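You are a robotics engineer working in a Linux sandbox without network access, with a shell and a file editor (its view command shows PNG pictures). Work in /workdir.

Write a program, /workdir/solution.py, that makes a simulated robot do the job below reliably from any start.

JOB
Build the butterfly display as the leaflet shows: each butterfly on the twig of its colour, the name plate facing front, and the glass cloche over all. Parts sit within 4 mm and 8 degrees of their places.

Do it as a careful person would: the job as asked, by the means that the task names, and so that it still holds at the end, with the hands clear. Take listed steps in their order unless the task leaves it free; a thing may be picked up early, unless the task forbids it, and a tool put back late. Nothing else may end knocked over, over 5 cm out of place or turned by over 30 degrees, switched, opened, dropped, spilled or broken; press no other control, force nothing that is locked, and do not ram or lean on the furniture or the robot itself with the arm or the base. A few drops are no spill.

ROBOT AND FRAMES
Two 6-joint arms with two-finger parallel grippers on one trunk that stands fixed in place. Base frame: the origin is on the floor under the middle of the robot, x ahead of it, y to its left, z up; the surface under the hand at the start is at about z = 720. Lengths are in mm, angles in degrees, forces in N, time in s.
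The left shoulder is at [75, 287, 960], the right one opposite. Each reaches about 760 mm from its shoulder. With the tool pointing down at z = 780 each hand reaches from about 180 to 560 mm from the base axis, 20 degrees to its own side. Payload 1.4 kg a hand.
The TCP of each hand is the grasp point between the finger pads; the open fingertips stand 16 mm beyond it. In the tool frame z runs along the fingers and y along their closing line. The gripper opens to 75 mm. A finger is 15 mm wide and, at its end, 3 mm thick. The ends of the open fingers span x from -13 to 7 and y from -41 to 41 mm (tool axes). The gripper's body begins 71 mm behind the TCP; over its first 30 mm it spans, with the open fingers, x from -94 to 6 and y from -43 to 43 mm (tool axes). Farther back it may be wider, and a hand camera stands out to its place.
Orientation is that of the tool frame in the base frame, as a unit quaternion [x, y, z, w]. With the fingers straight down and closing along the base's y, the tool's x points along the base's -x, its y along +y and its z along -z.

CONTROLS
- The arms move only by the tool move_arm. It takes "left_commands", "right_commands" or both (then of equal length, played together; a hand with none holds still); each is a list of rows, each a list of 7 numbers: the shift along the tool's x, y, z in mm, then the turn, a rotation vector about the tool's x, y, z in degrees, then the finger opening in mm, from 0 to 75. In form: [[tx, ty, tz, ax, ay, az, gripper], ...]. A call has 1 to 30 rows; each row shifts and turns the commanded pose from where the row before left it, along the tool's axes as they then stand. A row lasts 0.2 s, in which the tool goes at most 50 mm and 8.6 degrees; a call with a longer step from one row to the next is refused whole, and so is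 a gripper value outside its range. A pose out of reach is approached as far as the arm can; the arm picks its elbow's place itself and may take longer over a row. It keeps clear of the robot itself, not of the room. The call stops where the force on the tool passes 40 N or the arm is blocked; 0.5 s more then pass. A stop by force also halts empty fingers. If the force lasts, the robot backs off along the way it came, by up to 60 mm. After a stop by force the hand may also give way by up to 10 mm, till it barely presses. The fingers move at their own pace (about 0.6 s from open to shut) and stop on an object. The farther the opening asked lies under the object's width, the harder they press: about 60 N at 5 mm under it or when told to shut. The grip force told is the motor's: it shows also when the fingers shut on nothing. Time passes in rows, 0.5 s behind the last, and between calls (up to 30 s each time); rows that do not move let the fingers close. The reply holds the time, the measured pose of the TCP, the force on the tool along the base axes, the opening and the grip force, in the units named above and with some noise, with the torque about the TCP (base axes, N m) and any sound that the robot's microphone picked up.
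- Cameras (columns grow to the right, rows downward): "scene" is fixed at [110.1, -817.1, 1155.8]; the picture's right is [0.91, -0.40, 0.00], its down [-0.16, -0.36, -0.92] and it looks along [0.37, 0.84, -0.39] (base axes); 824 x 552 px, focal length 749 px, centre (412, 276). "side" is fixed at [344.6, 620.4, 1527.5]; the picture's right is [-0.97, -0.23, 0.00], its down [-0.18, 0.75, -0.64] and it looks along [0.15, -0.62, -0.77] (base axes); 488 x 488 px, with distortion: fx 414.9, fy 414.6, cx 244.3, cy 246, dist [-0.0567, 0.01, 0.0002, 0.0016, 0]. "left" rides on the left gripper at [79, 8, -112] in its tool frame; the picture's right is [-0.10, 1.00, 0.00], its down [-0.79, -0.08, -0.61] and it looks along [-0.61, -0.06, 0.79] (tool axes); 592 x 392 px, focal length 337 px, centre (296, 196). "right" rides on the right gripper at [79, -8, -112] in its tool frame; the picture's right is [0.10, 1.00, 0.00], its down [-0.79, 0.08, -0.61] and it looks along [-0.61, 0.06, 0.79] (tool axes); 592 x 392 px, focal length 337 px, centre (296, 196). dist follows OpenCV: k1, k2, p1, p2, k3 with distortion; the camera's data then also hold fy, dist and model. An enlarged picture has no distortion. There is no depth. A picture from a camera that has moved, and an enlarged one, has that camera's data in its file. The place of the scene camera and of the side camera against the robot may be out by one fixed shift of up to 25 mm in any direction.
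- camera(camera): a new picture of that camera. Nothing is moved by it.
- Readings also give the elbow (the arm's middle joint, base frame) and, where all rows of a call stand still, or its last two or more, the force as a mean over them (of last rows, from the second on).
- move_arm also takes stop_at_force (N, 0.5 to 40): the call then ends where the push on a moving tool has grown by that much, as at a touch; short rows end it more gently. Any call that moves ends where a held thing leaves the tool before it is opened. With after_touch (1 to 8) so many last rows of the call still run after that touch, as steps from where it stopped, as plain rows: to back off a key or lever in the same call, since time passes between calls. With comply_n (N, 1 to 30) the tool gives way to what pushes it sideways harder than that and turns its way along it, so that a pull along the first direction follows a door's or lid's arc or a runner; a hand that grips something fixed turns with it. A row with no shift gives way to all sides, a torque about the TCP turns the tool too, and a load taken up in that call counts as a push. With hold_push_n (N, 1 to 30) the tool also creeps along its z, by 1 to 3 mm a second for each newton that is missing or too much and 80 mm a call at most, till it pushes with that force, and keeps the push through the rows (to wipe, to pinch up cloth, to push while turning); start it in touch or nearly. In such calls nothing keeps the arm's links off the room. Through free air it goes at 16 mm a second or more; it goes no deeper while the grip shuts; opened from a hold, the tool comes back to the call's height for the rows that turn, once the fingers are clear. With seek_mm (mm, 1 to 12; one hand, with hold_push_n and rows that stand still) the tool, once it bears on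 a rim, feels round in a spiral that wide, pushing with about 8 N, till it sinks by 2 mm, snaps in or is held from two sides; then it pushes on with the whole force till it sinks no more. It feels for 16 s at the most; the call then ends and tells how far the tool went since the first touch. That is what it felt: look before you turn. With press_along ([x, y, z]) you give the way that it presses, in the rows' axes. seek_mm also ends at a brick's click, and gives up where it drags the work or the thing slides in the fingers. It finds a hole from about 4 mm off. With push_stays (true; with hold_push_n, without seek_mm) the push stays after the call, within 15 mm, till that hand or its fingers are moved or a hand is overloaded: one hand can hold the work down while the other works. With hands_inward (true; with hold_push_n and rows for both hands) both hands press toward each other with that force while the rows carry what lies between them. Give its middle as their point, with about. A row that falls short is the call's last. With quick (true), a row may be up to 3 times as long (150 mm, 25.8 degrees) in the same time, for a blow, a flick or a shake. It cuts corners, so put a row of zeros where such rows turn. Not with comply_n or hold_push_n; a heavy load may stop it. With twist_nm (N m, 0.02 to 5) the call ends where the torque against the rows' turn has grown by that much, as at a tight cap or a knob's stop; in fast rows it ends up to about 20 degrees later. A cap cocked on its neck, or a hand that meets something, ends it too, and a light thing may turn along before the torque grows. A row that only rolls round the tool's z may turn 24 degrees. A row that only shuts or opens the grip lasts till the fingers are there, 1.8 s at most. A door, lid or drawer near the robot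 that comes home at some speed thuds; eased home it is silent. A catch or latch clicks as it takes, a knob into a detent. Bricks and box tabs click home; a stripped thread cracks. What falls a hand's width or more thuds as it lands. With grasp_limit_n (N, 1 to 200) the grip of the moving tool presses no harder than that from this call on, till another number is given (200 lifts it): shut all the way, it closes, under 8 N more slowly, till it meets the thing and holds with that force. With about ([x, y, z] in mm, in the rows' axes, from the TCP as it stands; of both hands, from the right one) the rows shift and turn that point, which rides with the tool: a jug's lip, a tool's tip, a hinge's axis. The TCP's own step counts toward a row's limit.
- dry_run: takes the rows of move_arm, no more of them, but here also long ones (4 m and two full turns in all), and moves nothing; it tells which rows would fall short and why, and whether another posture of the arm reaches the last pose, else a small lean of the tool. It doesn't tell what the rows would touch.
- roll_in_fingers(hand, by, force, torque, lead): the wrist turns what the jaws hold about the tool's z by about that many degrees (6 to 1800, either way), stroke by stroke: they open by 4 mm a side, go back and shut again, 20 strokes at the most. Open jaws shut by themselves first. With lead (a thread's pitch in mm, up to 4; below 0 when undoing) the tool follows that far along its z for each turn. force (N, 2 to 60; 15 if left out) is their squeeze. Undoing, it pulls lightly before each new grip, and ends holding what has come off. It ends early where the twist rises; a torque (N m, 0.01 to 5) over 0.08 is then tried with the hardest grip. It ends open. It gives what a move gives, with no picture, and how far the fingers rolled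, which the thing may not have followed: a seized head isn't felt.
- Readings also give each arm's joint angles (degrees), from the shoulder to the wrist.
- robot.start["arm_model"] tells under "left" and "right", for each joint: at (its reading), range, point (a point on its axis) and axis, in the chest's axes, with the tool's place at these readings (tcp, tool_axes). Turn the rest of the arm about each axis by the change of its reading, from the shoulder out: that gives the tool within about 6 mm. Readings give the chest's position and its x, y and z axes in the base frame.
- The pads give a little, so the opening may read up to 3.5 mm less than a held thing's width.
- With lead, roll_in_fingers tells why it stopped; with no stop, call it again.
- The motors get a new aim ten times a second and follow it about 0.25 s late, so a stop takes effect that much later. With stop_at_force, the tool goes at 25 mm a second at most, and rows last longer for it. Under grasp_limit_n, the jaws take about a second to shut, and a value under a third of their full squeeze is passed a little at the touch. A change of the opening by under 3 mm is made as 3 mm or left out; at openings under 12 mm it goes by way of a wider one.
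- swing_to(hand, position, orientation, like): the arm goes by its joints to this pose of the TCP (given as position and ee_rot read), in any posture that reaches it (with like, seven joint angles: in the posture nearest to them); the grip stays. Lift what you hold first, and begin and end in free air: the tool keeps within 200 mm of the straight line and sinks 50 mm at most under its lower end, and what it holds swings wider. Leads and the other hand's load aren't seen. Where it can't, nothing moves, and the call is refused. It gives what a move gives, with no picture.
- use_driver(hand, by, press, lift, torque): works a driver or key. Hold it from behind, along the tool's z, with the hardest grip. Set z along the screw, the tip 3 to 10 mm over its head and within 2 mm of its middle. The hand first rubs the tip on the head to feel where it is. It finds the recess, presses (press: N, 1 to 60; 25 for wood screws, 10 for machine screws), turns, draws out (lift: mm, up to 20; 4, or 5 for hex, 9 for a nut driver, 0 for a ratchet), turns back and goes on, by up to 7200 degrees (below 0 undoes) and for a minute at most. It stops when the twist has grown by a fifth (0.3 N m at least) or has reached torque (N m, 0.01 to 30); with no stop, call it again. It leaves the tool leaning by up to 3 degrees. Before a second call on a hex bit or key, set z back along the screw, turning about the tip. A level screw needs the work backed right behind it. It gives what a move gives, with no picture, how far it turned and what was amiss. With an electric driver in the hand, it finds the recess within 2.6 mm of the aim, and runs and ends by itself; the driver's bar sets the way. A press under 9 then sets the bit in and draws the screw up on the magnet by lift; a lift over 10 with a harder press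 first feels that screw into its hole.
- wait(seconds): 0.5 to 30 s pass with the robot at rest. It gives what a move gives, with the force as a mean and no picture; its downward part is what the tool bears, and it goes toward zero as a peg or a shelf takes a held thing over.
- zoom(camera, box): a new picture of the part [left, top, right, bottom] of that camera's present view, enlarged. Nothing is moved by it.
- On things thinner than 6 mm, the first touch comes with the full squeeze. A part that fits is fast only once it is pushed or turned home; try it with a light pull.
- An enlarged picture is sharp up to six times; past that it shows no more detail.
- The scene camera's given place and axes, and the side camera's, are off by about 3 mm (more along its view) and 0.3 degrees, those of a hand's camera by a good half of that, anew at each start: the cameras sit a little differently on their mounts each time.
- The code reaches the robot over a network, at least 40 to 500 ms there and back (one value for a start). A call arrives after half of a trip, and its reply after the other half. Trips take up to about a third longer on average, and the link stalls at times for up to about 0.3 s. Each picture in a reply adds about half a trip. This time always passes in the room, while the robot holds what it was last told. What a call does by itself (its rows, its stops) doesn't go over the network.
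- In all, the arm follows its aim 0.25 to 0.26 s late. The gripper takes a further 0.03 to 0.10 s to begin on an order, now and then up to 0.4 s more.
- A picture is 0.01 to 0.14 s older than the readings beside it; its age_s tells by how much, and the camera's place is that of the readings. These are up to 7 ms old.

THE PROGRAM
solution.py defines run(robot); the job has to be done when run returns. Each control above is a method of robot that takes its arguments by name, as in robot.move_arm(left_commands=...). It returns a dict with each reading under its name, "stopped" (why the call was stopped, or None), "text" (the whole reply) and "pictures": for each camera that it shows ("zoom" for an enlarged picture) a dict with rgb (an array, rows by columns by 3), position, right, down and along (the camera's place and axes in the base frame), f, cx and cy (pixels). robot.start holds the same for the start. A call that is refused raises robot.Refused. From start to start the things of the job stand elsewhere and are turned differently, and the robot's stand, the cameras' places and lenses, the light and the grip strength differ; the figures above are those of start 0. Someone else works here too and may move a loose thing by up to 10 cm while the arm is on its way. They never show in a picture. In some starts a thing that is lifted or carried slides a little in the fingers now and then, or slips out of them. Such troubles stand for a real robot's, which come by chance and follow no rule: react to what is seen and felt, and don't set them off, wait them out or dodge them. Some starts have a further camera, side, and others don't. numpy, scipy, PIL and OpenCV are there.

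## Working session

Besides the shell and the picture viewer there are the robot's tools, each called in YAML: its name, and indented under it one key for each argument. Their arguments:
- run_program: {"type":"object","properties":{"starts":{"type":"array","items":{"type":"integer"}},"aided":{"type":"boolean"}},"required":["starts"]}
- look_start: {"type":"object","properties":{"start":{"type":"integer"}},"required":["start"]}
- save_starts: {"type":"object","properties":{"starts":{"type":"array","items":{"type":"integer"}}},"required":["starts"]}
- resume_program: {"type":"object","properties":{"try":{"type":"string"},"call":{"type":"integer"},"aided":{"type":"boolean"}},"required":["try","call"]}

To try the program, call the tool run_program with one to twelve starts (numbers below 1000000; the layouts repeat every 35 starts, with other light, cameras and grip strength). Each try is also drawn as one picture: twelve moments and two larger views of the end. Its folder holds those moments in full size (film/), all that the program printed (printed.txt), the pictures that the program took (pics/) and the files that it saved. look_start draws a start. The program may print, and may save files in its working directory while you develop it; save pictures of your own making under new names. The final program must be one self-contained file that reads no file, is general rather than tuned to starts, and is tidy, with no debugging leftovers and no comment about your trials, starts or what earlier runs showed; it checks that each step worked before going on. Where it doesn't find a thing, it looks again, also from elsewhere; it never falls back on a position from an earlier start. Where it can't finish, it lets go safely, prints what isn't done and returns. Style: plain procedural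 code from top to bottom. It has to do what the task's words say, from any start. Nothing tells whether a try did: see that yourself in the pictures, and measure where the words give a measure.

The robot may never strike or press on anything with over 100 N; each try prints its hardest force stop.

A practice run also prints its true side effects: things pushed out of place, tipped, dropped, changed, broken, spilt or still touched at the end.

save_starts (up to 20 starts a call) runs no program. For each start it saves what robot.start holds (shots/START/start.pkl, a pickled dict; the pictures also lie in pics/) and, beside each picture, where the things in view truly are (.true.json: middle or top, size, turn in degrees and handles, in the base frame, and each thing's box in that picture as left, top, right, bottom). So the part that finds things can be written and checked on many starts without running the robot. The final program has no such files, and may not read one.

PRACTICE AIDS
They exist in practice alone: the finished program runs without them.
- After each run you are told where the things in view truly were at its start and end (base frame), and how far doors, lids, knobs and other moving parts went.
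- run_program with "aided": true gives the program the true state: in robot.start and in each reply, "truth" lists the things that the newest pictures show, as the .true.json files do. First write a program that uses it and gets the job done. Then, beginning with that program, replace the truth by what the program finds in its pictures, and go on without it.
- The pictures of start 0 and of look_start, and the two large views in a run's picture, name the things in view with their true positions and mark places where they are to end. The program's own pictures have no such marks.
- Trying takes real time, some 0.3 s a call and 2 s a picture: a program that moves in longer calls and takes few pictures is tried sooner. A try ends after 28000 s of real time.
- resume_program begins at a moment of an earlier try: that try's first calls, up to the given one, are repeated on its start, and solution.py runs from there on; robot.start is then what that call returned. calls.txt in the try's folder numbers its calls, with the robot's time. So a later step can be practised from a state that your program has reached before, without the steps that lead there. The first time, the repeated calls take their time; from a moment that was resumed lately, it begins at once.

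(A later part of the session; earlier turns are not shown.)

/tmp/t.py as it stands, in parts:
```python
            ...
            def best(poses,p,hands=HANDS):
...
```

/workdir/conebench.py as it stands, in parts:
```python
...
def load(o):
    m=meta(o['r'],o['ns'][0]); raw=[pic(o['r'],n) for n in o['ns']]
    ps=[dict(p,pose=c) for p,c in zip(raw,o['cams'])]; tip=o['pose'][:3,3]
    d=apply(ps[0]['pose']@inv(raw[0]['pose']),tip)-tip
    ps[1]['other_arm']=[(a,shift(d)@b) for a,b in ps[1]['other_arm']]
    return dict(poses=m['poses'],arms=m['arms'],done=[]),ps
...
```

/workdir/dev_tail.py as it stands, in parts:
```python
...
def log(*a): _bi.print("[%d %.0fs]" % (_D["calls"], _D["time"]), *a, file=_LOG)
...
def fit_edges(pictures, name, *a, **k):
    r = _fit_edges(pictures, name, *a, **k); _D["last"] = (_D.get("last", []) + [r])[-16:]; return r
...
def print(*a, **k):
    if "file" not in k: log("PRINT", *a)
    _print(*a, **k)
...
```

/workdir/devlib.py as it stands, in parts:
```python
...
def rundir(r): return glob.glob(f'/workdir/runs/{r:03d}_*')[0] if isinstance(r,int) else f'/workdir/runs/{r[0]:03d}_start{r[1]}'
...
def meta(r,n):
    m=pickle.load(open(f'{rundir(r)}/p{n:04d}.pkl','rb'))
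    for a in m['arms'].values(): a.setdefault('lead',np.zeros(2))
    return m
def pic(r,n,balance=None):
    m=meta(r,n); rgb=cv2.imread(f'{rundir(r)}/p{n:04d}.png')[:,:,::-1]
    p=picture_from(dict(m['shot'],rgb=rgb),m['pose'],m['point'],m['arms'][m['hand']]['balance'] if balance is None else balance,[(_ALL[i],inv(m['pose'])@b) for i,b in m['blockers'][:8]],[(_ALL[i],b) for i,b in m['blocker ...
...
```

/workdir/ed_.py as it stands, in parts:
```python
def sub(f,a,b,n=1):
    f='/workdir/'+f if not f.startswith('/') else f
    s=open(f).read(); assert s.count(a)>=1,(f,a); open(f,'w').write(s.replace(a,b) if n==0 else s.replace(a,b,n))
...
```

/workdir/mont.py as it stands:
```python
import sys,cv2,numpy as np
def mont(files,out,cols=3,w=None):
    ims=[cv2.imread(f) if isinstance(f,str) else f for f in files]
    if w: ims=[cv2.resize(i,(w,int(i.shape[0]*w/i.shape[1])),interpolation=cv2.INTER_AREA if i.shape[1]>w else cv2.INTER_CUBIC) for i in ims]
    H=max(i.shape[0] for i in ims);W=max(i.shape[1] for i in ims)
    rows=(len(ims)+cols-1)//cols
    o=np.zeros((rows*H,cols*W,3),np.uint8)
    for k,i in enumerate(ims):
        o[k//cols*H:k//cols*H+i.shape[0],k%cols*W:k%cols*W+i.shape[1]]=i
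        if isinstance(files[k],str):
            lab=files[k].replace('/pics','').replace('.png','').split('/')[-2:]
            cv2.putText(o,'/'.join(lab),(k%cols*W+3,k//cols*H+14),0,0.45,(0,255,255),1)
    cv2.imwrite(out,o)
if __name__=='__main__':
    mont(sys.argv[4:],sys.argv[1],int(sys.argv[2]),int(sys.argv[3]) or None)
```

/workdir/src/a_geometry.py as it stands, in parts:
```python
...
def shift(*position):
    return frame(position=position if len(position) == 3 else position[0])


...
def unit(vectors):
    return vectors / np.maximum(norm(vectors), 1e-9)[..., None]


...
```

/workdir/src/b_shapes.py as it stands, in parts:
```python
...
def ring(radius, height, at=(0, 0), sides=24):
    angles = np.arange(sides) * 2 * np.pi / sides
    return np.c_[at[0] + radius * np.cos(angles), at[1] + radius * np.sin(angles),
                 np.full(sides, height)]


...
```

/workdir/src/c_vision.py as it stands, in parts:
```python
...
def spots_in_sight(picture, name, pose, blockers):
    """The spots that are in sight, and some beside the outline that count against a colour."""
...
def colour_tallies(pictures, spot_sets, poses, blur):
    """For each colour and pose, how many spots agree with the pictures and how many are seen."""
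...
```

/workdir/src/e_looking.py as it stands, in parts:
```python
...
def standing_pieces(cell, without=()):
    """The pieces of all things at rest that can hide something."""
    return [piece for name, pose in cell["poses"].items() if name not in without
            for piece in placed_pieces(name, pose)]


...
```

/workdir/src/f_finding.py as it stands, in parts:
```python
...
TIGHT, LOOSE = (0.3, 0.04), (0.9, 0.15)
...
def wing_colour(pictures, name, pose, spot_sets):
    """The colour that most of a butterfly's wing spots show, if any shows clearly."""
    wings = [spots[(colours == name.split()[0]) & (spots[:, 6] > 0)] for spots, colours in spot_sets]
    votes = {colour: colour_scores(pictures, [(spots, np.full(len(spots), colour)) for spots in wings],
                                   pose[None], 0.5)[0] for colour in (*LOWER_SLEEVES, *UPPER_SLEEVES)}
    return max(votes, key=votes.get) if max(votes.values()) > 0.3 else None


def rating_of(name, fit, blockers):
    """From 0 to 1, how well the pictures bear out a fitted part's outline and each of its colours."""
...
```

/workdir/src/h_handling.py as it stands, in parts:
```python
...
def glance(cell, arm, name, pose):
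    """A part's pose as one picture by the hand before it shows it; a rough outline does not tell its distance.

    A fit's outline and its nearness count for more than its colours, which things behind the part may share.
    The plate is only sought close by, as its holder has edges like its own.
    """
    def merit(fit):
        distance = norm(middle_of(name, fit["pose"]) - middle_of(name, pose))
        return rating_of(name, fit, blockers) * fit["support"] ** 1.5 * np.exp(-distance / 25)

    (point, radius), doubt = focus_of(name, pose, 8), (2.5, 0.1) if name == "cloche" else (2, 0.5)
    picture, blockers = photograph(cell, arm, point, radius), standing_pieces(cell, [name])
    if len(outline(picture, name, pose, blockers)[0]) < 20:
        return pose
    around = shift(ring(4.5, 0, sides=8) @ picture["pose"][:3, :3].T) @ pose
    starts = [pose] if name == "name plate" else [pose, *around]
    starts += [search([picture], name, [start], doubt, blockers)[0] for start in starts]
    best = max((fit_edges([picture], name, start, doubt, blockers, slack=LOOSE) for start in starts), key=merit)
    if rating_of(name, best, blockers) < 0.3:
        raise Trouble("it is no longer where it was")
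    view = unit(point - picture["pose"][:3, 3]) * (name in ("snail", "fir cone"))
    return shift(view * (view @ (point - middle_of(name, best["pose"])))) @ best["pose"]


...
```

```bash
cd /workdir && export OMP_NUM_THREADS=1; cat > t6.py <<'E'
from devlib import *
import devlib
r=(58,476); L=pickle.load(open(rundir(r)+'/log.pkl','rb'))
for n,f in ((418,115),(425,116)):
    start=L['fits'][f][2][0]['pose']; m=meta(r,n); p=pic(r,n); name='white butterfly'
    cell=dict(poses=m['poses'],arms=m['arms']); bl=standing_pieces(cell,[name])
    around = shift(ring(4.5, 0, sides=8) @ p["pose"][:3, :3].T) @ start
    for s in [start,*around]:
        fit=fit_edges([p],name,s,(2,.5),bl,slack=LOOSE)
        ss=[spots_in_sight(q,name,fit['pose'],bl) for q in fit['pictures']]
        t=colour_tallies(fit['pictures'],ss,fit['pose'][None],.5)
        print(n,(fit['pose']-start)[:3,3].round(1),'s%.2f r%.2f'%(fit['support'],rating_of(name,fit,bl)),wing_colour(fit['pictures'],name,fit['pose'],ss),{str(k):v[:,0].round(1).tolist() for k,v in t.items()})
E
python3 t6.py; ls gb_*.pkl
```

```text
418 [-1.  -0.1 -0.5] s0.82 r0.26 None {'brown': [-3.0, 21.2], 'black': [-19.2, 1.1], 'white': [0.0, 10.2]}
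418 [6.3 1.1 0.4] s0.44 r0.21 None {'brown': [5.1, 17.8], 'black': [-5.6, 1.3], 'white': [0.0, 26.3]}
418 [ 3.3 -2.9  1. ] s0.14 r0.10 None {'brown': [-6.2, 20.9], 'black': [-13.6, 1.1], 'white': [0.0, 19.3]}
418 [-0.4 -3.1  1.5] s0.39 r0.17 None {'brown': [-6.1, 22.3], 'black': [-22.6, 1.1], 'white': [0.0, 12.5]}
418 [-3.3 -2.9  1. ] s0.41 r0.20 None {'brown': [-5.7, 22.1], 'black': [-14.1, 1.1], 'white': [0.0, 6.8]}
418 [-5.9 -0.9 -0. ] s0.31 r0.19 None {'brown': [-0.4, 20.1], 'black': [-2.4, 1.1], 'white': [0.0, 3.1]}
418 [-2.5  2.3 -0.9] s0.22 r0.14 None {'brown': [-2.3, 20.7], 'black': [-10.6, 1.1], 'white': [0.0, 10.4]}
418 [-1.2  5.1 -1.6] s0.39 r0.18 None {'brown': [-2.5, 20.1], 'black': [-2.2, 1.2], 'white': [0.0, 10.3]}
418 [ 3.2  2.6 -0.7] s0.08 r0.07 None {'brown': [-3.9, 18.8], 'black': [-11.3, 1.1], 'white': [0.0, 19.3]}
425 [-0.9  0.5 -0.4] s0.83 r0.34 None {'brown': [3.2, 25.9], 'black': [-12.5, 1.4], 'white': [0.9, 8.7]}
425 [6.1 0.4 0.5] s0.32 r0.19 None {'brown': [8.5, 23.8], 'black': [-10.9, 1.7], 'white': [0.0, 25.5]}
425 [ 3.4 -1.8  1.2] s0.12 r0.09 None {'brown': [1.3, 24.7], 'black': [-11.2, 1.7], 'white': [0.0, 18.0]}
425 [-0.3 -4.2  1.7] s0.25 r0.14 None {'brown': [0.1, 25.6], 'black': [-6.7, 1.7], 'white': [0.1, 11.3]}
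425 [-1.8 -2.6  1.2] s0.38 r0.21 None {'brown': [2.0, 26.0], 'black': [-9.2, 1.6], 'white': [0.7, 9.7]}
425 [-4.7  0.1 -0.1] s0.24 r0.16 None {'brown': [-1.1, 24.5], 'black': [-10.5, 1.2], 'white': [0.0, 3.9]}
425 [-1.7  1.  -1.1] s0.84 r0.39 None {'brown': [8.5, 25.5], 'black': [-13.9, 1.4], 'white': [0.9, 8.5]}
425 [-0.8  3.6 -1.8] s0.59 r0.30 None {'brown': [4.3, 24.7], 'black': [-12.8, 1.3], 'white': [1.2, 9.3]}
425 [ 2.2  4.3 -1.4] s0.13 r0.10 None {'brown': [-1.0, 22.6], 'black': [-7.2, 1.4], 'white': [0.0, 15.7]}
gb_new.pkl
gb_old.pkl
gb_old1.pkl
```

```bash
cd /workdir && export OMP_NUM_THREADS=1; cat > t7.py <<'E'
from devlib import *
import devlib
from multiprocessing import Pool
R=pickle.load(open('gb_old.pkl','rb')); print(len(R), len(pickle.load(open('gb_old1.pkl','rb'))), len(pickle.load(open('gb_new.pkl','rb'))))
R=pickle.load(open('gb_old1.pkl','rb'))
import collections; print(collections.Counter(r[2].split()[-1] for r in R)); print([(r[0],r[1],r[2]) for r in R if r[4] is None])
E
python3 t7.py; grep -l "no longer where" runs/0[3-5]*/printed.txt | wc -l; grep -h -B1 "glance TROUBLE" runs/05[6-8]*/log.txt | cut -c1-150 | head -20; grep -c "no longer where" runs/0[3-5]*/printed.txt | grep -v ":0"
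```

```text
126 1154 126
Counter({'butterfly': 673, 'branch': 155, 'cone': 92, 'toadstool': 82, 'snail': 76, 'plate': 76})
[((49, 324), 498, 'upper branch'), ((49, 326), 408, 'white butterfly'), ((50, 357), 248, 'fir cone')]
0
[204 311s]    ! left None ['heard: thud']
[205 311s] glance TROUBLE it is no longer where it was
--
[415 624s] plan white butterfly merit -7 right [ 0 -1 20] y-90 p-20  (0.4s)
[418 630s] glance TROUBLE it is no longer where it was
```

```bash
cd /workdir && export OMP_NUM_THREADS=1; cat > t7.py <<'E'
from devlib import *
import devlib
from multiprocessing import Pool
R=pickle.load(open('gb_old1.pkl','rb'))
J=[r[:4] for i,r in enumerate(R) if i%9==0 or 'white' in r[2] or r[4] is None]
_m=devlib.rating_of
def work(j):
    r,n,name,start=j; m=meta(r,n); p=pic(r,n); devlib.photograph=lambda *a:p; out=[]
    for sh in (0,16):
        rs=[]
        def mm(name,fit,bl):
            x=_m(name,fit,bl); rs.append((x,fit['support'])); return x
        devlib.rating_of=mm; devlib.RANDOM=np.random.default_rng(n)
        try: devlib.glance(dict(poses=m['poses'],arms=m['arms']),None,name,shift(sh*unit(p['pose'][:3,0]*(1,1,0)))@start)
        except Trouble: pass
        out.append(rs[-1] if rs else (np.nan,np.nan))
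    return (r,n,name,out)
if __name__=='__main__':
    print(len(J))
    with Pool(2) as P: R=P.map(work,J,4)
    pickle.dump(R,open('t7.pkl','wb'))
    for k in ('white','butt','branch','plate','cone','snail','toad'):
        a=np.array([np.ravel(r[3]) for r in R if k in r[2] and (k=='white' or 'white' not in r[2])]); a=a[~np.isnan(a).any(1)]
        print(k,len(a),'there r',np.percentile(a[:,0],(0,5,50)).round(2),'s',np.percentile(a[:,1],(0,5,50)).round(2),'| off r',np.percentile(a[:,2],(50,95,100)).round(2),'s',np.percentile(a[:,3],(50,95,100)).round(2))
    print([(r[0],r[1],r[2],np.round(r[3][0],2).tolist()) for r in R if r[3][0][0]<0.36])
E
time python3 t7.py
```

```text
199
white 71 there r [0.37 0.44 0.63] s [0.81 0.82 0.9 ] | off r [0.21 0.78 0.83] s [0.49 0.88 0.92]
butt 70 there r [0.45 0.47 0.64] s [0.62 0.66 0.82] | off r [0.23 0.75 0.81] s [0.55 0.87 0.89]
branch 19 there r [0.12 0.64 0.79] s [0.11 0.7  0.85] | off r [0.78 0.85 0.86] s [0.85 0.89 0.91]
plate 9 there r [0.54 0.57 0.62] s [0.58 0.65 0.78] | off r [0.37 0.53 0.55] s [0.22 0.43 0.45]
cone 13 there r [0.18 0.5  0.88] s [0.14 0.43 0.87] | off r [0.89 0.9  0.91] s [0.87 0.9  0.91]
snail 11 there r [0.72 0.73 0.78] s [0.76 0.76 0.8 ] | off r [0.77 0.82 0.82] s [0.8  0.87 0.89]
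toad 5 there r [0.77 0.77 0.78] s [0.73 0.73 0.78] | off r [0.78 0.79 0.79] s [0.76 0.78 0.78]
[((49, 324), 498, 'upper branch', [0.12, 0.11]), ((50, 357), 248, 'fir cone', [0.18, 0.14])]
real	3m42.128s
user	7m12.304s
sys	0m0.536s
```

```bash
cd /workdir && python3 -c "
import pickle,numpy as np
R=pickle.load(open('t7.pkl','rb'))
a=np.array([r[3][1] for r in R]); a=a[a[:,0]<0.3]; print(len(a),np.sort(a[:,1])[-12:].round(2))"
```

```text
110 [0.58 0.59 0.59 0.61 0.62 0.62 0.65 0.66 0.67 0.68 0.68 0.68]
```

```bash
cd /workdir && sed -n 200,400p src/f_finding.py
```

```text
        note_move(cell, host, shift(apply(known, PIVOT) - apply(fit["pose"], PIVOT)) @ fit["pose"] @ inv(known))
    return [dict(view, pose=cell["poses"][host] @ inv(fit["pose"]) @ view["pose"], adrift=adrift)
            for view, adrift in zip(fit["pictures"], fit["found"] < 0.8 * enough * (fit["sought"] - 10))]


def follow_leads(cell, pictures, name, leads, known):
    """The poses clear of known things that (point, seed poses, weight) leads come to, with ratings, best first."""
    found = []
    for point, seeds, weight in leads:
        views = [picture for picture in pictures if in_sight(picture, point[None])[0]]
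        views = sorted(views, key=lambda view: norm(view["pose"][:3, 3] - point))[:4]
        if name in STABLE_TILTS and views and norm(point[:2]) > 110:
            way = unit(sum(unit(view["pose"][:3, 3] - point) for view in views))
            seeds = np.r_[seeds, shift(np.outer(-height_over_floor(name, seeds), way / way[2])) @ seeds]
        heights = height_over_floor(name, seeds)
        seeds = seeds[(heights > -8) & ((heights < 20) | (norm(point[:2]) < 110))]
        if len(seeds) and views:
            doubt = (2, 8) if len(seeds) > 1 else (1, 2)
            pose, score = search(views, name, seeds, doubt, rounds=5, count=160)
            if is_free(middle_of(name, pose), known):
                found.append((pose, score * weight, views))
    found = sorted(found, key=lambda guess: -guess[1])[:5]
    return best_first(name, [match(cell, views, name, pose, (2, 6)) for pose, _, views in found])


def guesses(cell, pictures, name):
    """Poses that a part may have anywhere in these pictures, with their ratings, best first."""
    if name == "cloche":
        return [cloche_guess(cell, pictures)]
    leads = [(middle_of(name, pose), pose[None], 1) for pose in HOLDERS.get(name, ())]
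    found = follow_leads(cell, pictures, name, leads, {})
    known = {other: pose for other, pose in cell["poses"].items() if other not in (name, "cloche")}
    for colour in KEY_COLOURS[name]:
        if found and found[0][1] * plausibility(name, found[0][0]) > 0.68:
            break
        corners = np.concatenate([piece["corners"] for piece in SHAPES[name]["pieces"] if piece["colour"] == colour])
        key, size = (corners.min(axis=0) + corners.max(axis=0)) / 2, min(np.ptp(corners, axis=0).max(), 25)
        leads = [(point, shift(point) @ turns @ shift(-key), 0.95 ** rank)
                 for rank, point in enumerate(glimpses(pictures, colour, size, known)) for turns in attitudes_of(name)]
        found = best_first(name, found + follow_leads(cell, pictures, name, leads, known))
    return found


def cloche_guess(cell, pictures):
    """The pose of the cloche upright on the tray, found by its rim, and its rating."""
    places = shift(sheet((-150, 100, TRAY), (330, 0, 0), (0, 430, 0), 4))
    scores = colour_scores(pictures, [SPOTS["cloche"]] * len(pictures), places, 3)
    pose, _ = search(pictures, "cloche", places[np.argsort(-scores)[:25]], (2, 2, 0.5, 0, 0, 0))
    return match(cell, pictures, "cloche", pose, STANDING)


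def nearer_arm(cell, point):
    return min(cell["arms"].values(), key=lambda arm: norm(apply(arm["mount"], SHOULDER[arm["hand"]]) - point))


def survey(cell, places, count, side=np.zeros(3), arm=None):
    """Wide pictures of these places on the table, by this arm or else by the nearer one."""
    pictures = []
    for place in places:
        point = np.r_[place, -20.0]
        pictures += look_at(cell, arm or nearer_arm(cell, point), point, 150, count, (340, 400), side)
    return pictures


def mind_cloche(cell, point):
    """Looks where the cloche stands now, if a hand at this point could meet it."""
    known = cell["poses"].get("cloche", shift(50, 350, TRAY))[:3, 3]
    if norm((point - known)[:2]) < 330:
        pictures = look_at(cell, nearer_arm(cell, known), known, 190, 2, (380, 420, 460))
        pose, rating = cloche_guess(cell, pictures)
        if rating > SURE - 0.1:
            cell["poses"]["cloche"] = pose


def follow_base(cell, pictures):
    """Notes where the base stands, if the pictures show that it has been moved; tells whether they show it."""
    known = cell["poses"]["base"]
    places = {name: inv(known) @ cell["poses"][name] for name in cell["done"]}

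    def fit_from(start):
        blockers = [piece for name, place in places.items() for piece in placed_pieces(name, start @ place)]
        return fit_edges(pictures, "base", start, SLIDING, blockers, FAR)

    def best_of(poses):
        scores = sum(colour_scores(pictures, [SPOTS[name]] * len(pictures), poses @ place, 2)
                     for name, place in dict(places, base=np.eye(4)).items())
        return poses[scores.argmax()]

    fit = fit_from(known)
    if fit["support"] < 0.6:
        fit = fit_from(best_of(SWEEP @ known))
        fit = fit_from(best_of(fit["pose"] @ spin(2, np.arange(-60, 60, 1.5))))
    change = inv(known) @ fit["pose"]
    if fit["support"] > 0.6 and (norm(change[:2, 3]) > 2.5 or abs(turn_of(change)[2]) > 1.5):
        note_move(cell, "base", fit["pose"] @ inv(known))
    return fit["support"] > 0.6


def seek_base(cell):
    """Looks for the base with a free hand, round where it was last seen."""
    arm = next(arm for arm in cell["arms"].values() if not arm["holds"])
    follow_base(cell, look_at(cell, arm, cell["poses"]["base"][:3, 3], 190, 3, (380, 420, 460)))


def survey_tray(cell, arm, places, side=np.zeros(3)):
    """Pictures of places on the tray; where the base stood off its place, the arm's frame is set by the tray."""
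    pictures = survey(cell, places, 2, side, arm)
    swept = search(pictures, "tray", SWEEP @ spin(2, heading(arm["mount"][:, 0])), (4, 4, 0, 0, 0, 2))[0]
    fits = [fit_edges(pictures, "tray", start, SLIDING, reaches=FAR)
            for start in (np.eye(4), inv(cell["poses"]["base"]), swept)]
    best = max(fits, key=lambda fit: fit["support"])
    if best["support"] < fits[0]["support"] + 0.15 or norm(best["pose"][:2, 3]) < 8:
        return pictures
    arm["mount"] = inv(best["pose"]) @ arm["mount"]
    cell["poses"]["base"] = inv(best["pose"])
    return survey(cell, places, 2, side, arm)


def take_stock(cell):
    """Looks over the tray and notes where each part lies, or seems to."""
    pictures = survey_tray(cell, cell["arms"]["left"], LEFT_PLACES)
    pose, rating = cloche_guess(cell, pictures)
    if rating > SURE - 0.1:
        cell["poses"]["cloche"] = pose
    pictures += survey_tray(cell, cell["arms"]["right"], RIGHT_PLACES, FRONT)
    for name in sorted(KEY_COLOURS, key=lambda name: name in RINGS):
        for pose, rating in guesses(cell, pictures, name)[:1]:
            if rating > LIKELY:
                cell["poses"][name] = pose


def inspect(cell, name, pose):
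    """Looks closely at a place where a part should be; tells whether it is there."""
    (point, radius), host = focus_of(name, pose, 25), SEATS[name][0]
    near = host in cell["poses"] and norm(seat_of(cell, name)[:3, 3] - pose[:3, 3]) < 15
    arm, side = nearer_arm(cell, point), pose[:3, :3] @ FRONT * (name in HOLDERS and not near)
    if name == "cloche" and not near:
        pictures = look_at(cell, arm, pose[:3, 3], 105, 3, (300, 350, 400, 450))
    else:
        pictures = look_at(cell, arm, point, radius, 2 + (name in RINGS), (200, 250, 320, 380),
                           -side if side[2] < -0.4 else side)
    if near:
        pictures = registered(cell, pictures, host, placed_pieces(name, pose)) or pictures
    pose, rating = match(cell, pictures, name, pose, STANDING if name == "cloche" else (2, 5))
    if near and rating > SURE - 0.1:
        cell["poses"][name] = pose
        return True
    if rating * plausibility(name, pose) < 0.72:
        pose, rating = best_first(name, [(pose, rating)] + guesses(cell, pictures, name))[0]
    if name == "snail" and not near:
        pose, rating = best_first(name, [match(cell, pictures, name, each, (2, 6))
                                         for each in (pose, *tumbled(pose))])[0]
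    if name in RINGS and tilt_of(pose) < 22 and not near:
        pose = moved(pose, np.r_[0, 0, 0, turn_of(swing(pose[:3, 2], UP))], middle_of(name, pose))
    sure = rating > SURE + {"cloche": -0.1, "name plate": 0.08}.get(name, 0)
    if sure:
        cell["poses"][name] = pose
    return sure


def locate(cell, name):
    """Makes sure where a part lies: where it was last seen, else round there, else anywhere."""
    if name in cell["poses"]:
        last = cell["poses"][name] if name == "cloche" else cell["poses"].pop(name)
        cell["hints"][name] = middle_of(name, last)[:2]
        if inspect(cell, name, last):
            return
    hint = cell["hints"].get(name, (-40, -250 if name in HOLDERS else 300))
    for place in [hint] + sorted(ALL_PLACES, key=lambda place: norm(np.subtract(place, hint))):
        for pose, rating in guesses(cell, survey(cell, [place], 3), name)[:2]:
            if rating > LIKELY and inspect(cell, name, pose):
                return
    raise Trouble("it was not found")
```

```bash
cd /workdir && python3 - <<'E'
from ed_ import *
sub(H,'''    if rating_of(name, best, blockers) < 0.3:
''','''    if rating_of(name, best, blockers) < 0.3 and best["support"] < 0.75:
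''')
E
cat src/d_motion.py
```

```text
# ------------------------------------------------------------------ motion

REST = np.array([0.0, -8.0, 78.0, 70.0, 0.0, 0.0])
# about how many mm the hand goes for each degree of a joint
LEVERS = (8, 7, 6, 4, 3, 2)
OPEN, ARMS_APART, BLOCKED, FIRM_TOUCH = 75.0, 30.0, 12.0, 17.0


def reading_of(reply, hand):
    return frame(Rotation.from_quat(reply[hand + "_ee_rot"]).as_matrix(), reply[hand + "_position"])


def camera_of(shot):
    return frame(np.array([shot["right"], shot["down"], shot["along"]]).T, shot["position"])


def new_arm(start, hand):
    reading, shot = reading_of(start, hand), start["pictures"][hand]
    lens = inv(reading) @ camera_of(shot)
    return dict(hand=hand, command=reading, joints=joints_for(hand, reading), play=0.0,
                offsets=np.zeros(6), lead=np.zeros(2), mount=shift(0, 0, -MOSS_HEIGHT), lens=lens, camera=lens,
                f=shot["f"], centre=np.array([shot["cx"], shot["cy"]]), size=np.array(shot["rgb"].shape[1::-1]),
                balance=255 * ROOM_RGB / shot["rgb"].mean(axis=(0, 1)), opening=OPEN, width=start[hand + "_width"],
                holds=None, held=None, drift=np.zeros(3), gripped=0.0, load=0.0, pushes=0, stopped=False, force=0.0,
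                friction=np.zeros(6), aim=joints_for(hand, reading), watched=np.zeros(3))


def other_arm(cell, arm):
    return cell["arms"][OTHER[arm["hand"]]]


def holder_of(cell, name):
    return next((arm for arm in cell["arms"].values() if arm["holds"] == name), None)


def tool_of(arm):
    return true_tool(arm, arm["joints"])


def held_pose(arm):
    return tool_of(arm) @ arm["held"]


def command_for(arm, joints):
    """The pose to command so that the motors come to these angles against friction and load."""
    return links(arm["hand"], joints + arm["friction"] - give(arm, joints))[-1]


def set_aim(arm, joints):
    """Notes the angles that the motors are sent to, and to which side friction then holds them back."""
    friction = arm["friction"] + FRICTION_RATE * (joints - arm["aim"])
    arm.update(aim=joints, friction=np.clip(friction, -FRICTION_LAG, FRICTION_LAG))


def forget_lag(arm, share):
    """Takes a share of the arm's lag for an error in the record of what it was told."""
    arm["aim"] = arm["aim"] + share * (arm["joints"] - arm["aim"])
    arm["command"] = command_for(arm, arm["aim"])


def send(cell, arm, poses, speed=1.0, **options):
    """Commands a run of poses in the robot's frame, and notes the readings and whether the call was stopped."""
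    rows = []
    for pose in poses:
        step = inv(arm["command"]) @ pose
        count = int(max(norm(step[:3, 3]) / 48, norm(turn_of(step)) / 8.3) / speed) + 1
        for index in range(count):
            row = inv(between(np.eye(4), step, index / count)) @ between(np.eye(4), step, (index + 1) / count)
            rows.append([*map(float, row[:3, 3]), *map(float, turn_of(row)), float(arm["opening"])])
        arm["command"] = pose
    fell_short = False
    for first in range(0, len(rows), 30):
        reply = cell["robot"].move_arm(**{arm["hand"] + "_commands": rows[first:first + 30]}, **options)
        for hand, each in cell["arms"].items():
            joints = joints_for(hand, reading_of(reply, hand))
            play = np.clip(each["play"] + each["joints"][0] - joints[0], -FIRST_JOINT_PLAY, FIRST_JOINT_PLAY)
            each.update(joints=joints, play=play, width=reply[hand + "_width"])
        fell_short = fell_short or "out of reach" in reply["text"]
        if reply["stopped"]:
            break
    lag = inv(command_for(arm, arm["joints"])) @ arm["command"]
    if reply["stopped"]:
        arm.update(command=reading_of(reply, arm["hand"]), aim=arm["joints"], friction=np.zeros(6))
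    elif fell_short and (norm(lag[:3, 3]) > 10 or norm(turn_of(lag)) > 2):
        forget_lag(arm, 1.0)
    arm.update(stopped=bool(reply["stopped"]), force=norm(np.array(reply[arm["hand"] + "_contact_force"])))


def set_fingers(cell, arm, opening, **options):
    arm["opening"] = opening
    send(cell, arm, [arm["command"]] * 2, **options)


def drive(cell, arm, joints, speed):
    """Sends the motors straight to these angles, or as near as they can go, and lets the arm come to rest."""
    if np.isnan(joints).any():
        raise Trouble("a pose is out of the %s arm's reach" % arm["hand"])
    set_aim(arm, np.clip(joints, JOINT_LOW, JOINT_HIGH))
    send(cell, arm, [command_for(arm, arm["aim"])] * 3, speed)


def lag_of(arm):
    """How far the tool stays behind its aim; a load hides that."""
    return norm((true_tool(arm, arm["aim"]) - tool_of(arm))[:3, 3]) * (not arm["load"])


def nudge(cell, arm, pose, share=1.0, speed=0.3):
    """Moves straight by a share of the way from where the tool is to a pose."""
    drive(cell, arm, arm["aim"] + share * (motor_joints(arm, pose) - arm["joints"]), speed)


def miss_of(arm, pose):
    """The way that the tool, or the foot of a part that it holds, has to go to a pose, and the angle."""
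    tool, foot = tool_of(arm), arm["held"][:3, 3] if arm["holds"] else np.zeros(3)
    return apply(pose, foot) - apply(tool, foot), norm(turn_of(inv(tool) @ pose))


def approach(cell, arm, pose, share=1.0, speed=0.17):
    """Nudges the tool toward a pose; a turn too small for the wrist to make is left out."""
    way, angle = miss_of(arm, pose)
    nudge(cell, arm, pose if angle > 0.8 else shift(way) @ tool_of(arm), share, speed)


def settle(cell, arm, pose, within=0.8, tries=5):
    """Nudges the tool until the readings put it at a pose; if something holds it up, it notes where and goes back."""
    start = arm["aim"]
    for index in range(tries):
        way, angle = miss_of(arm, pose)
        if norm(way) < within and angle < within + 0.5:
            break
        approach(cell, arm, pose, 1.0 if index == 0 else 0.8)
        if arm["stopped"] or lag_of(arm) > (BLOCKED / 2 if arm["force"] > FIRM_TOUCH else BLOCKED):
            tips = [sheet((-7, side * arm["width"] / 2, 17), (14, 0, 0), (0, side * 6, 0), 3) for side in FINGERS]
            cell["bumps"] += [apply(tool_of(arm), tip) for tip in tips if not arm["holds"]]
            drive(cell, arm, start, 0.3)
            raise Trouble("the %s hand met something" % arm["hand"])


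def sheet(corner, across, up, spacing=14):
    """Points over a parallelogram."""
    u, v = (np.linspace(0, 1, int(norm(np.array(side)) / spacing) + 2) for side in (across, up))
    return (np.array(corner) + u[:, None, None] * np.array(across) + v[:, None] * np.array(up)).reshape(-1, 3)


BODY = np.concatenate([sheet((160, -485, 825), (0, 970, 0), (0, 0, 70)),
                       sheet((100, -485, 895), (0, 970, 0), (60, 0, 0))]
                      + [ring(radius, height, at, 16) for height in (930, 960, 990, 1020)
                         for radius, at in ((70, (0, 0)), (45, SHOULDER["left"]), (45, SHOULDER["right"]))])
LEAFLET, LEAFLET_FOOT = sheet((0, -200, TABLE), (0, 800, 0), (120, 0, 280), 20), 172.0
LIP, LIP_FOOT = sheet((-21, -500, TABLE + 6), (21, 0, 0), (0, 1100, 0), 3), -185.0


def obstacles(cell, arm, without=(), other_at=None, shove=0):
    """A cloud of points on all that this arm must not touch.

    The leaflet stands behind the tray and all parts, and the table's lip runs before them. The other arm counts
    as standing at the joint angles other_at, if they are given. Loose parts may be pushed aside by shove mm.
    """
    things = {name: apply(pose, SHAPES[name]["cloud"]) for name, pose in cell["poses"].items()}
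    foot = max([LEAFLET_FOOT] + [min(points[:, 0].max(), 250) for points in things.values()])
    front = min([LIP_FOOT] + [points[points[:, 2] < TRAY, 0].min(initial=0) for points in things.values()])
    groups = [(apply(arm["mount"], BODY), 12), (LEAFLET + (foot, 0, 0), 8 * (foot == LEAFLET_FOOT)),
              (LIP + (front - 1, 0, 0), -shove), *((points, -shove) for points in cell["bumps"])]
    if "base" in things:
        groups.append((things["base"][norm(SHAPES["base"]["cloud"][:, :2]) > 85], 2))
    margins = {"cloche": 4, **{name: -shove for name in KEY_COLOURS if name not in cell["done"]}}
    groups += [(points, margins.get(name, 0)) for name, points in things.items() if name not in without]
    if "cloche" not in things and not holder_of(cell, "cloche"):
        groups.append((sheet((-60, 180, 178), (230, 0, 0), (0, 340, 0)), 4))
    if other_at is not None:
        groups += [(apply(pose, piece["skin"][:, :3]), ARMS_APART)
                   for piece, pose in carried_pieces(other_arm(cell, arm), other_at)]
    cloud = np.concatenate([np.c_[points, np.full(len(points), margin)] for points, margin in groups])
    return cloud[np.argsort(-cloud[:, 2])].T.copy()


def carried_pieces(arm, joints):
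    pieces = arm_pieces(arm, joints, max(arm["width"], arm["opening"]))
    if arm["holds"]:
        pieces.append((SHAPES[arm["holds"]]["hull"], true_tool(arm, joints) @ arm["held"]))
    return pieces


def floor_under(points):
    on_tray = (np.abs(points[..., 0] + 16) < 152) & (np.abs(points[..., 1] - 3) < 439)
    return np.where(on_tray, TRAY - 0.5, TABLE)


def clearance(pieces, cloud, enough, floor=True):
    """The least gap between (piece, pose) pairs and a cloud or the floor, up to enough."""
    least = enough
    for piece, pose in pieces:
        corners = apply(pose, piece["corners"])
        low, high = corners.min(axis=0) - enough - ARMS_APART, corners.max(axis=0) + enough + ARMS_APART
        if floor:
            least = min(least, (corners[:, 2] - floor_under(corners)).min())
        near = cloud[:, np.searchsorted(-cloud[2], -high[2]):np.searchsorted(-cloud[2], -low[2])]
        near = near[:, (near[0] > low[0]) & (near[0] < high[0]) & (near[1] > low[1]) & (near[1] < high[1])]
        if near.size:
            local = (near[:3].T - pose[:3, 3]) @ pose[:3, :3]
            least = min(least, -(depth_in(piece, local) + near[3]).max())
    return least


def leg(start, end, spacing):
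    """Joint angles from start to end, so that no part of the hand moves farther between two."""
    return np.linspace(start, end, int(np.abs(end - start) @ LEVERS / spacing) + 2)


def raised(arm, joints, height):
    """Joint angles that have the tool straight above where these have it, or else as high by the shoulder."""
    straight = motor_joints(arm, shift(0, 0, height) @ true_tool(arm, joints))
    return straight if joint_room(straight) > -2 else joints + height * np.array([0, -0.13, 0, 0.04, 0, 0])


def route(arm, goal, cloud):
    """Corners of a clear way in joint angles, or None.

    Ways grow from both ends, first upward and then at random, until two of them can be joined.
    """
    ends = [arm["joints"], goal]
    gaps = [clearance(carried_pieces(arm, joints), cloud, 14) - 1 for joints in ends]

    def is_clear(begin, end):
        for joints in RANDOM.permutation(leg(begin, end, 14)):
            ramps = [gap + 0.02 * (np.abs(joints - near) @ LEVERS) for gap, near in zip(gaps, ends)]
            if clearance(carried_pieces(arm, joints), cloud, 14) < min(13, *ramps):
                return False
        return True

    if is_clear(*ends):
        return ends
    ways = [[[joints]] for joints in ends]
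    for index, side in itertools.product(range(1, 120), (1, 0)):
        way = ways[side][RANDOM.integers(len(ways[side])) if index > 5 else 0]
        detour = way[-1] + RANDOM.uniform() * ((REST - way[-1]) / 2 + 18 * RANDOM.normal(size=6))
        corner = np.clip(detour if index > 5 else raised(arm, way[-1], 42 * index), JOINT_LOW + 1, JOINT_HIGH - 1)
        if is_clear(way[-1], corner):
            ways[side].append(way + [corner])
            for other in ways[1 - side][:6] + ways[1 - side][6:][-3:]:
                if is_clear(corner, other[-1]):
                    return (way + [corner] + other[::-1])[::1 - 2 * side]
    return None


def stand_back(cell, arm):
    """Takes an empty hand to its resting place, if there is a way; tells whether it is there."""
    if not arm["holds"] and np.abs(arm["joints"] - REST).max() > 5:
        corners = route(arm, REST, obstacles(cell, arm, other_at=other_arm(cell, arm)["joints"]))
        if corners is not None:
            follow(cell, arm, corners)
    return np.abs(arm["joints"] - REST).max() <= 5


def try_travel(cell, arm, goal):
    """Takes the arm to these joint angles, if there is a way; the other arm makes room."""
    if joint_room(goal) < -2:
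        return False
    other = other_arm(cell, arm)
    cloud = obstacles(cell, arm, other_at=other["joints"])
    crowded = clearance(carried_pieces(arm, goal), cloud[:, cloud[3] == ARMS_APART], 30, False) < 30
    corners = None if crowded and not other["holds"] else route(arm, goal, cloud)
    if corners is None and not other["holds"]:
        stand_back(cell, other)
        corners = route(arm, goal, obstacles(cell, arm, other_at=other["joints"]))
    if corners is not None:
        follow(cell, arm, corners)
    return corners is not None


def travel(cell, arm, goal):
    if not try_travel(cell, arm, goal):
        raise Trouble("there is no clear way for the %s arm" % arm["hand"])


def follow(cell, arm, corners):
    """Goes through the corners of a way; a lag that is left at its end is taken out of the command."""
    poses, speed = [], 0.5 if arm["load"] else 0.95
    for begin, end in zip(corners, corners[1:]):
        fine = links(arm["hand"], np.linspace(begin, end, 40))[-1]
        steps = inv(fine[:-1]) @ fine[1:]
        rows = np.cumsum(np.r_[0, np.maximum(norm(steps[:, :3, 3]) / 48, norm(turn_of(steps)) / 8.3)]) / speed
        count = int(rows[-1] * 1.03) + 1
        marks = np.r_[0.4, np.arange(1, count + 1) - 0.4, count, count] / count
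        shares = np.interp(np.sort(marks) * rows[-1], rows, np.linspace(0, 1, 40))
        set_aim(arm, end)
        poses += list(command_for(arm, begin + shares[:, None] * (end - begin)))
    send(cell, arm, poses[:-1])
    if arm["stopped"]:
        raise Trouble("the %s arm was stopped on its way" % arm["hand"])
    if lag_of(arm) > 1.5 * BLOCKED:
        drive(cell, arm, leg(arm["joints"], corners[-2], 60)[1], 0.3)
        forget_lag(arm, lag_of(arm) > BLOCKED)
        raise Trouble("the %s arm met something" % arm["hand"])
    if lag_of(arm) > 0.5 * BLOCKED:
        forget_lag(arm, 0.5)
```

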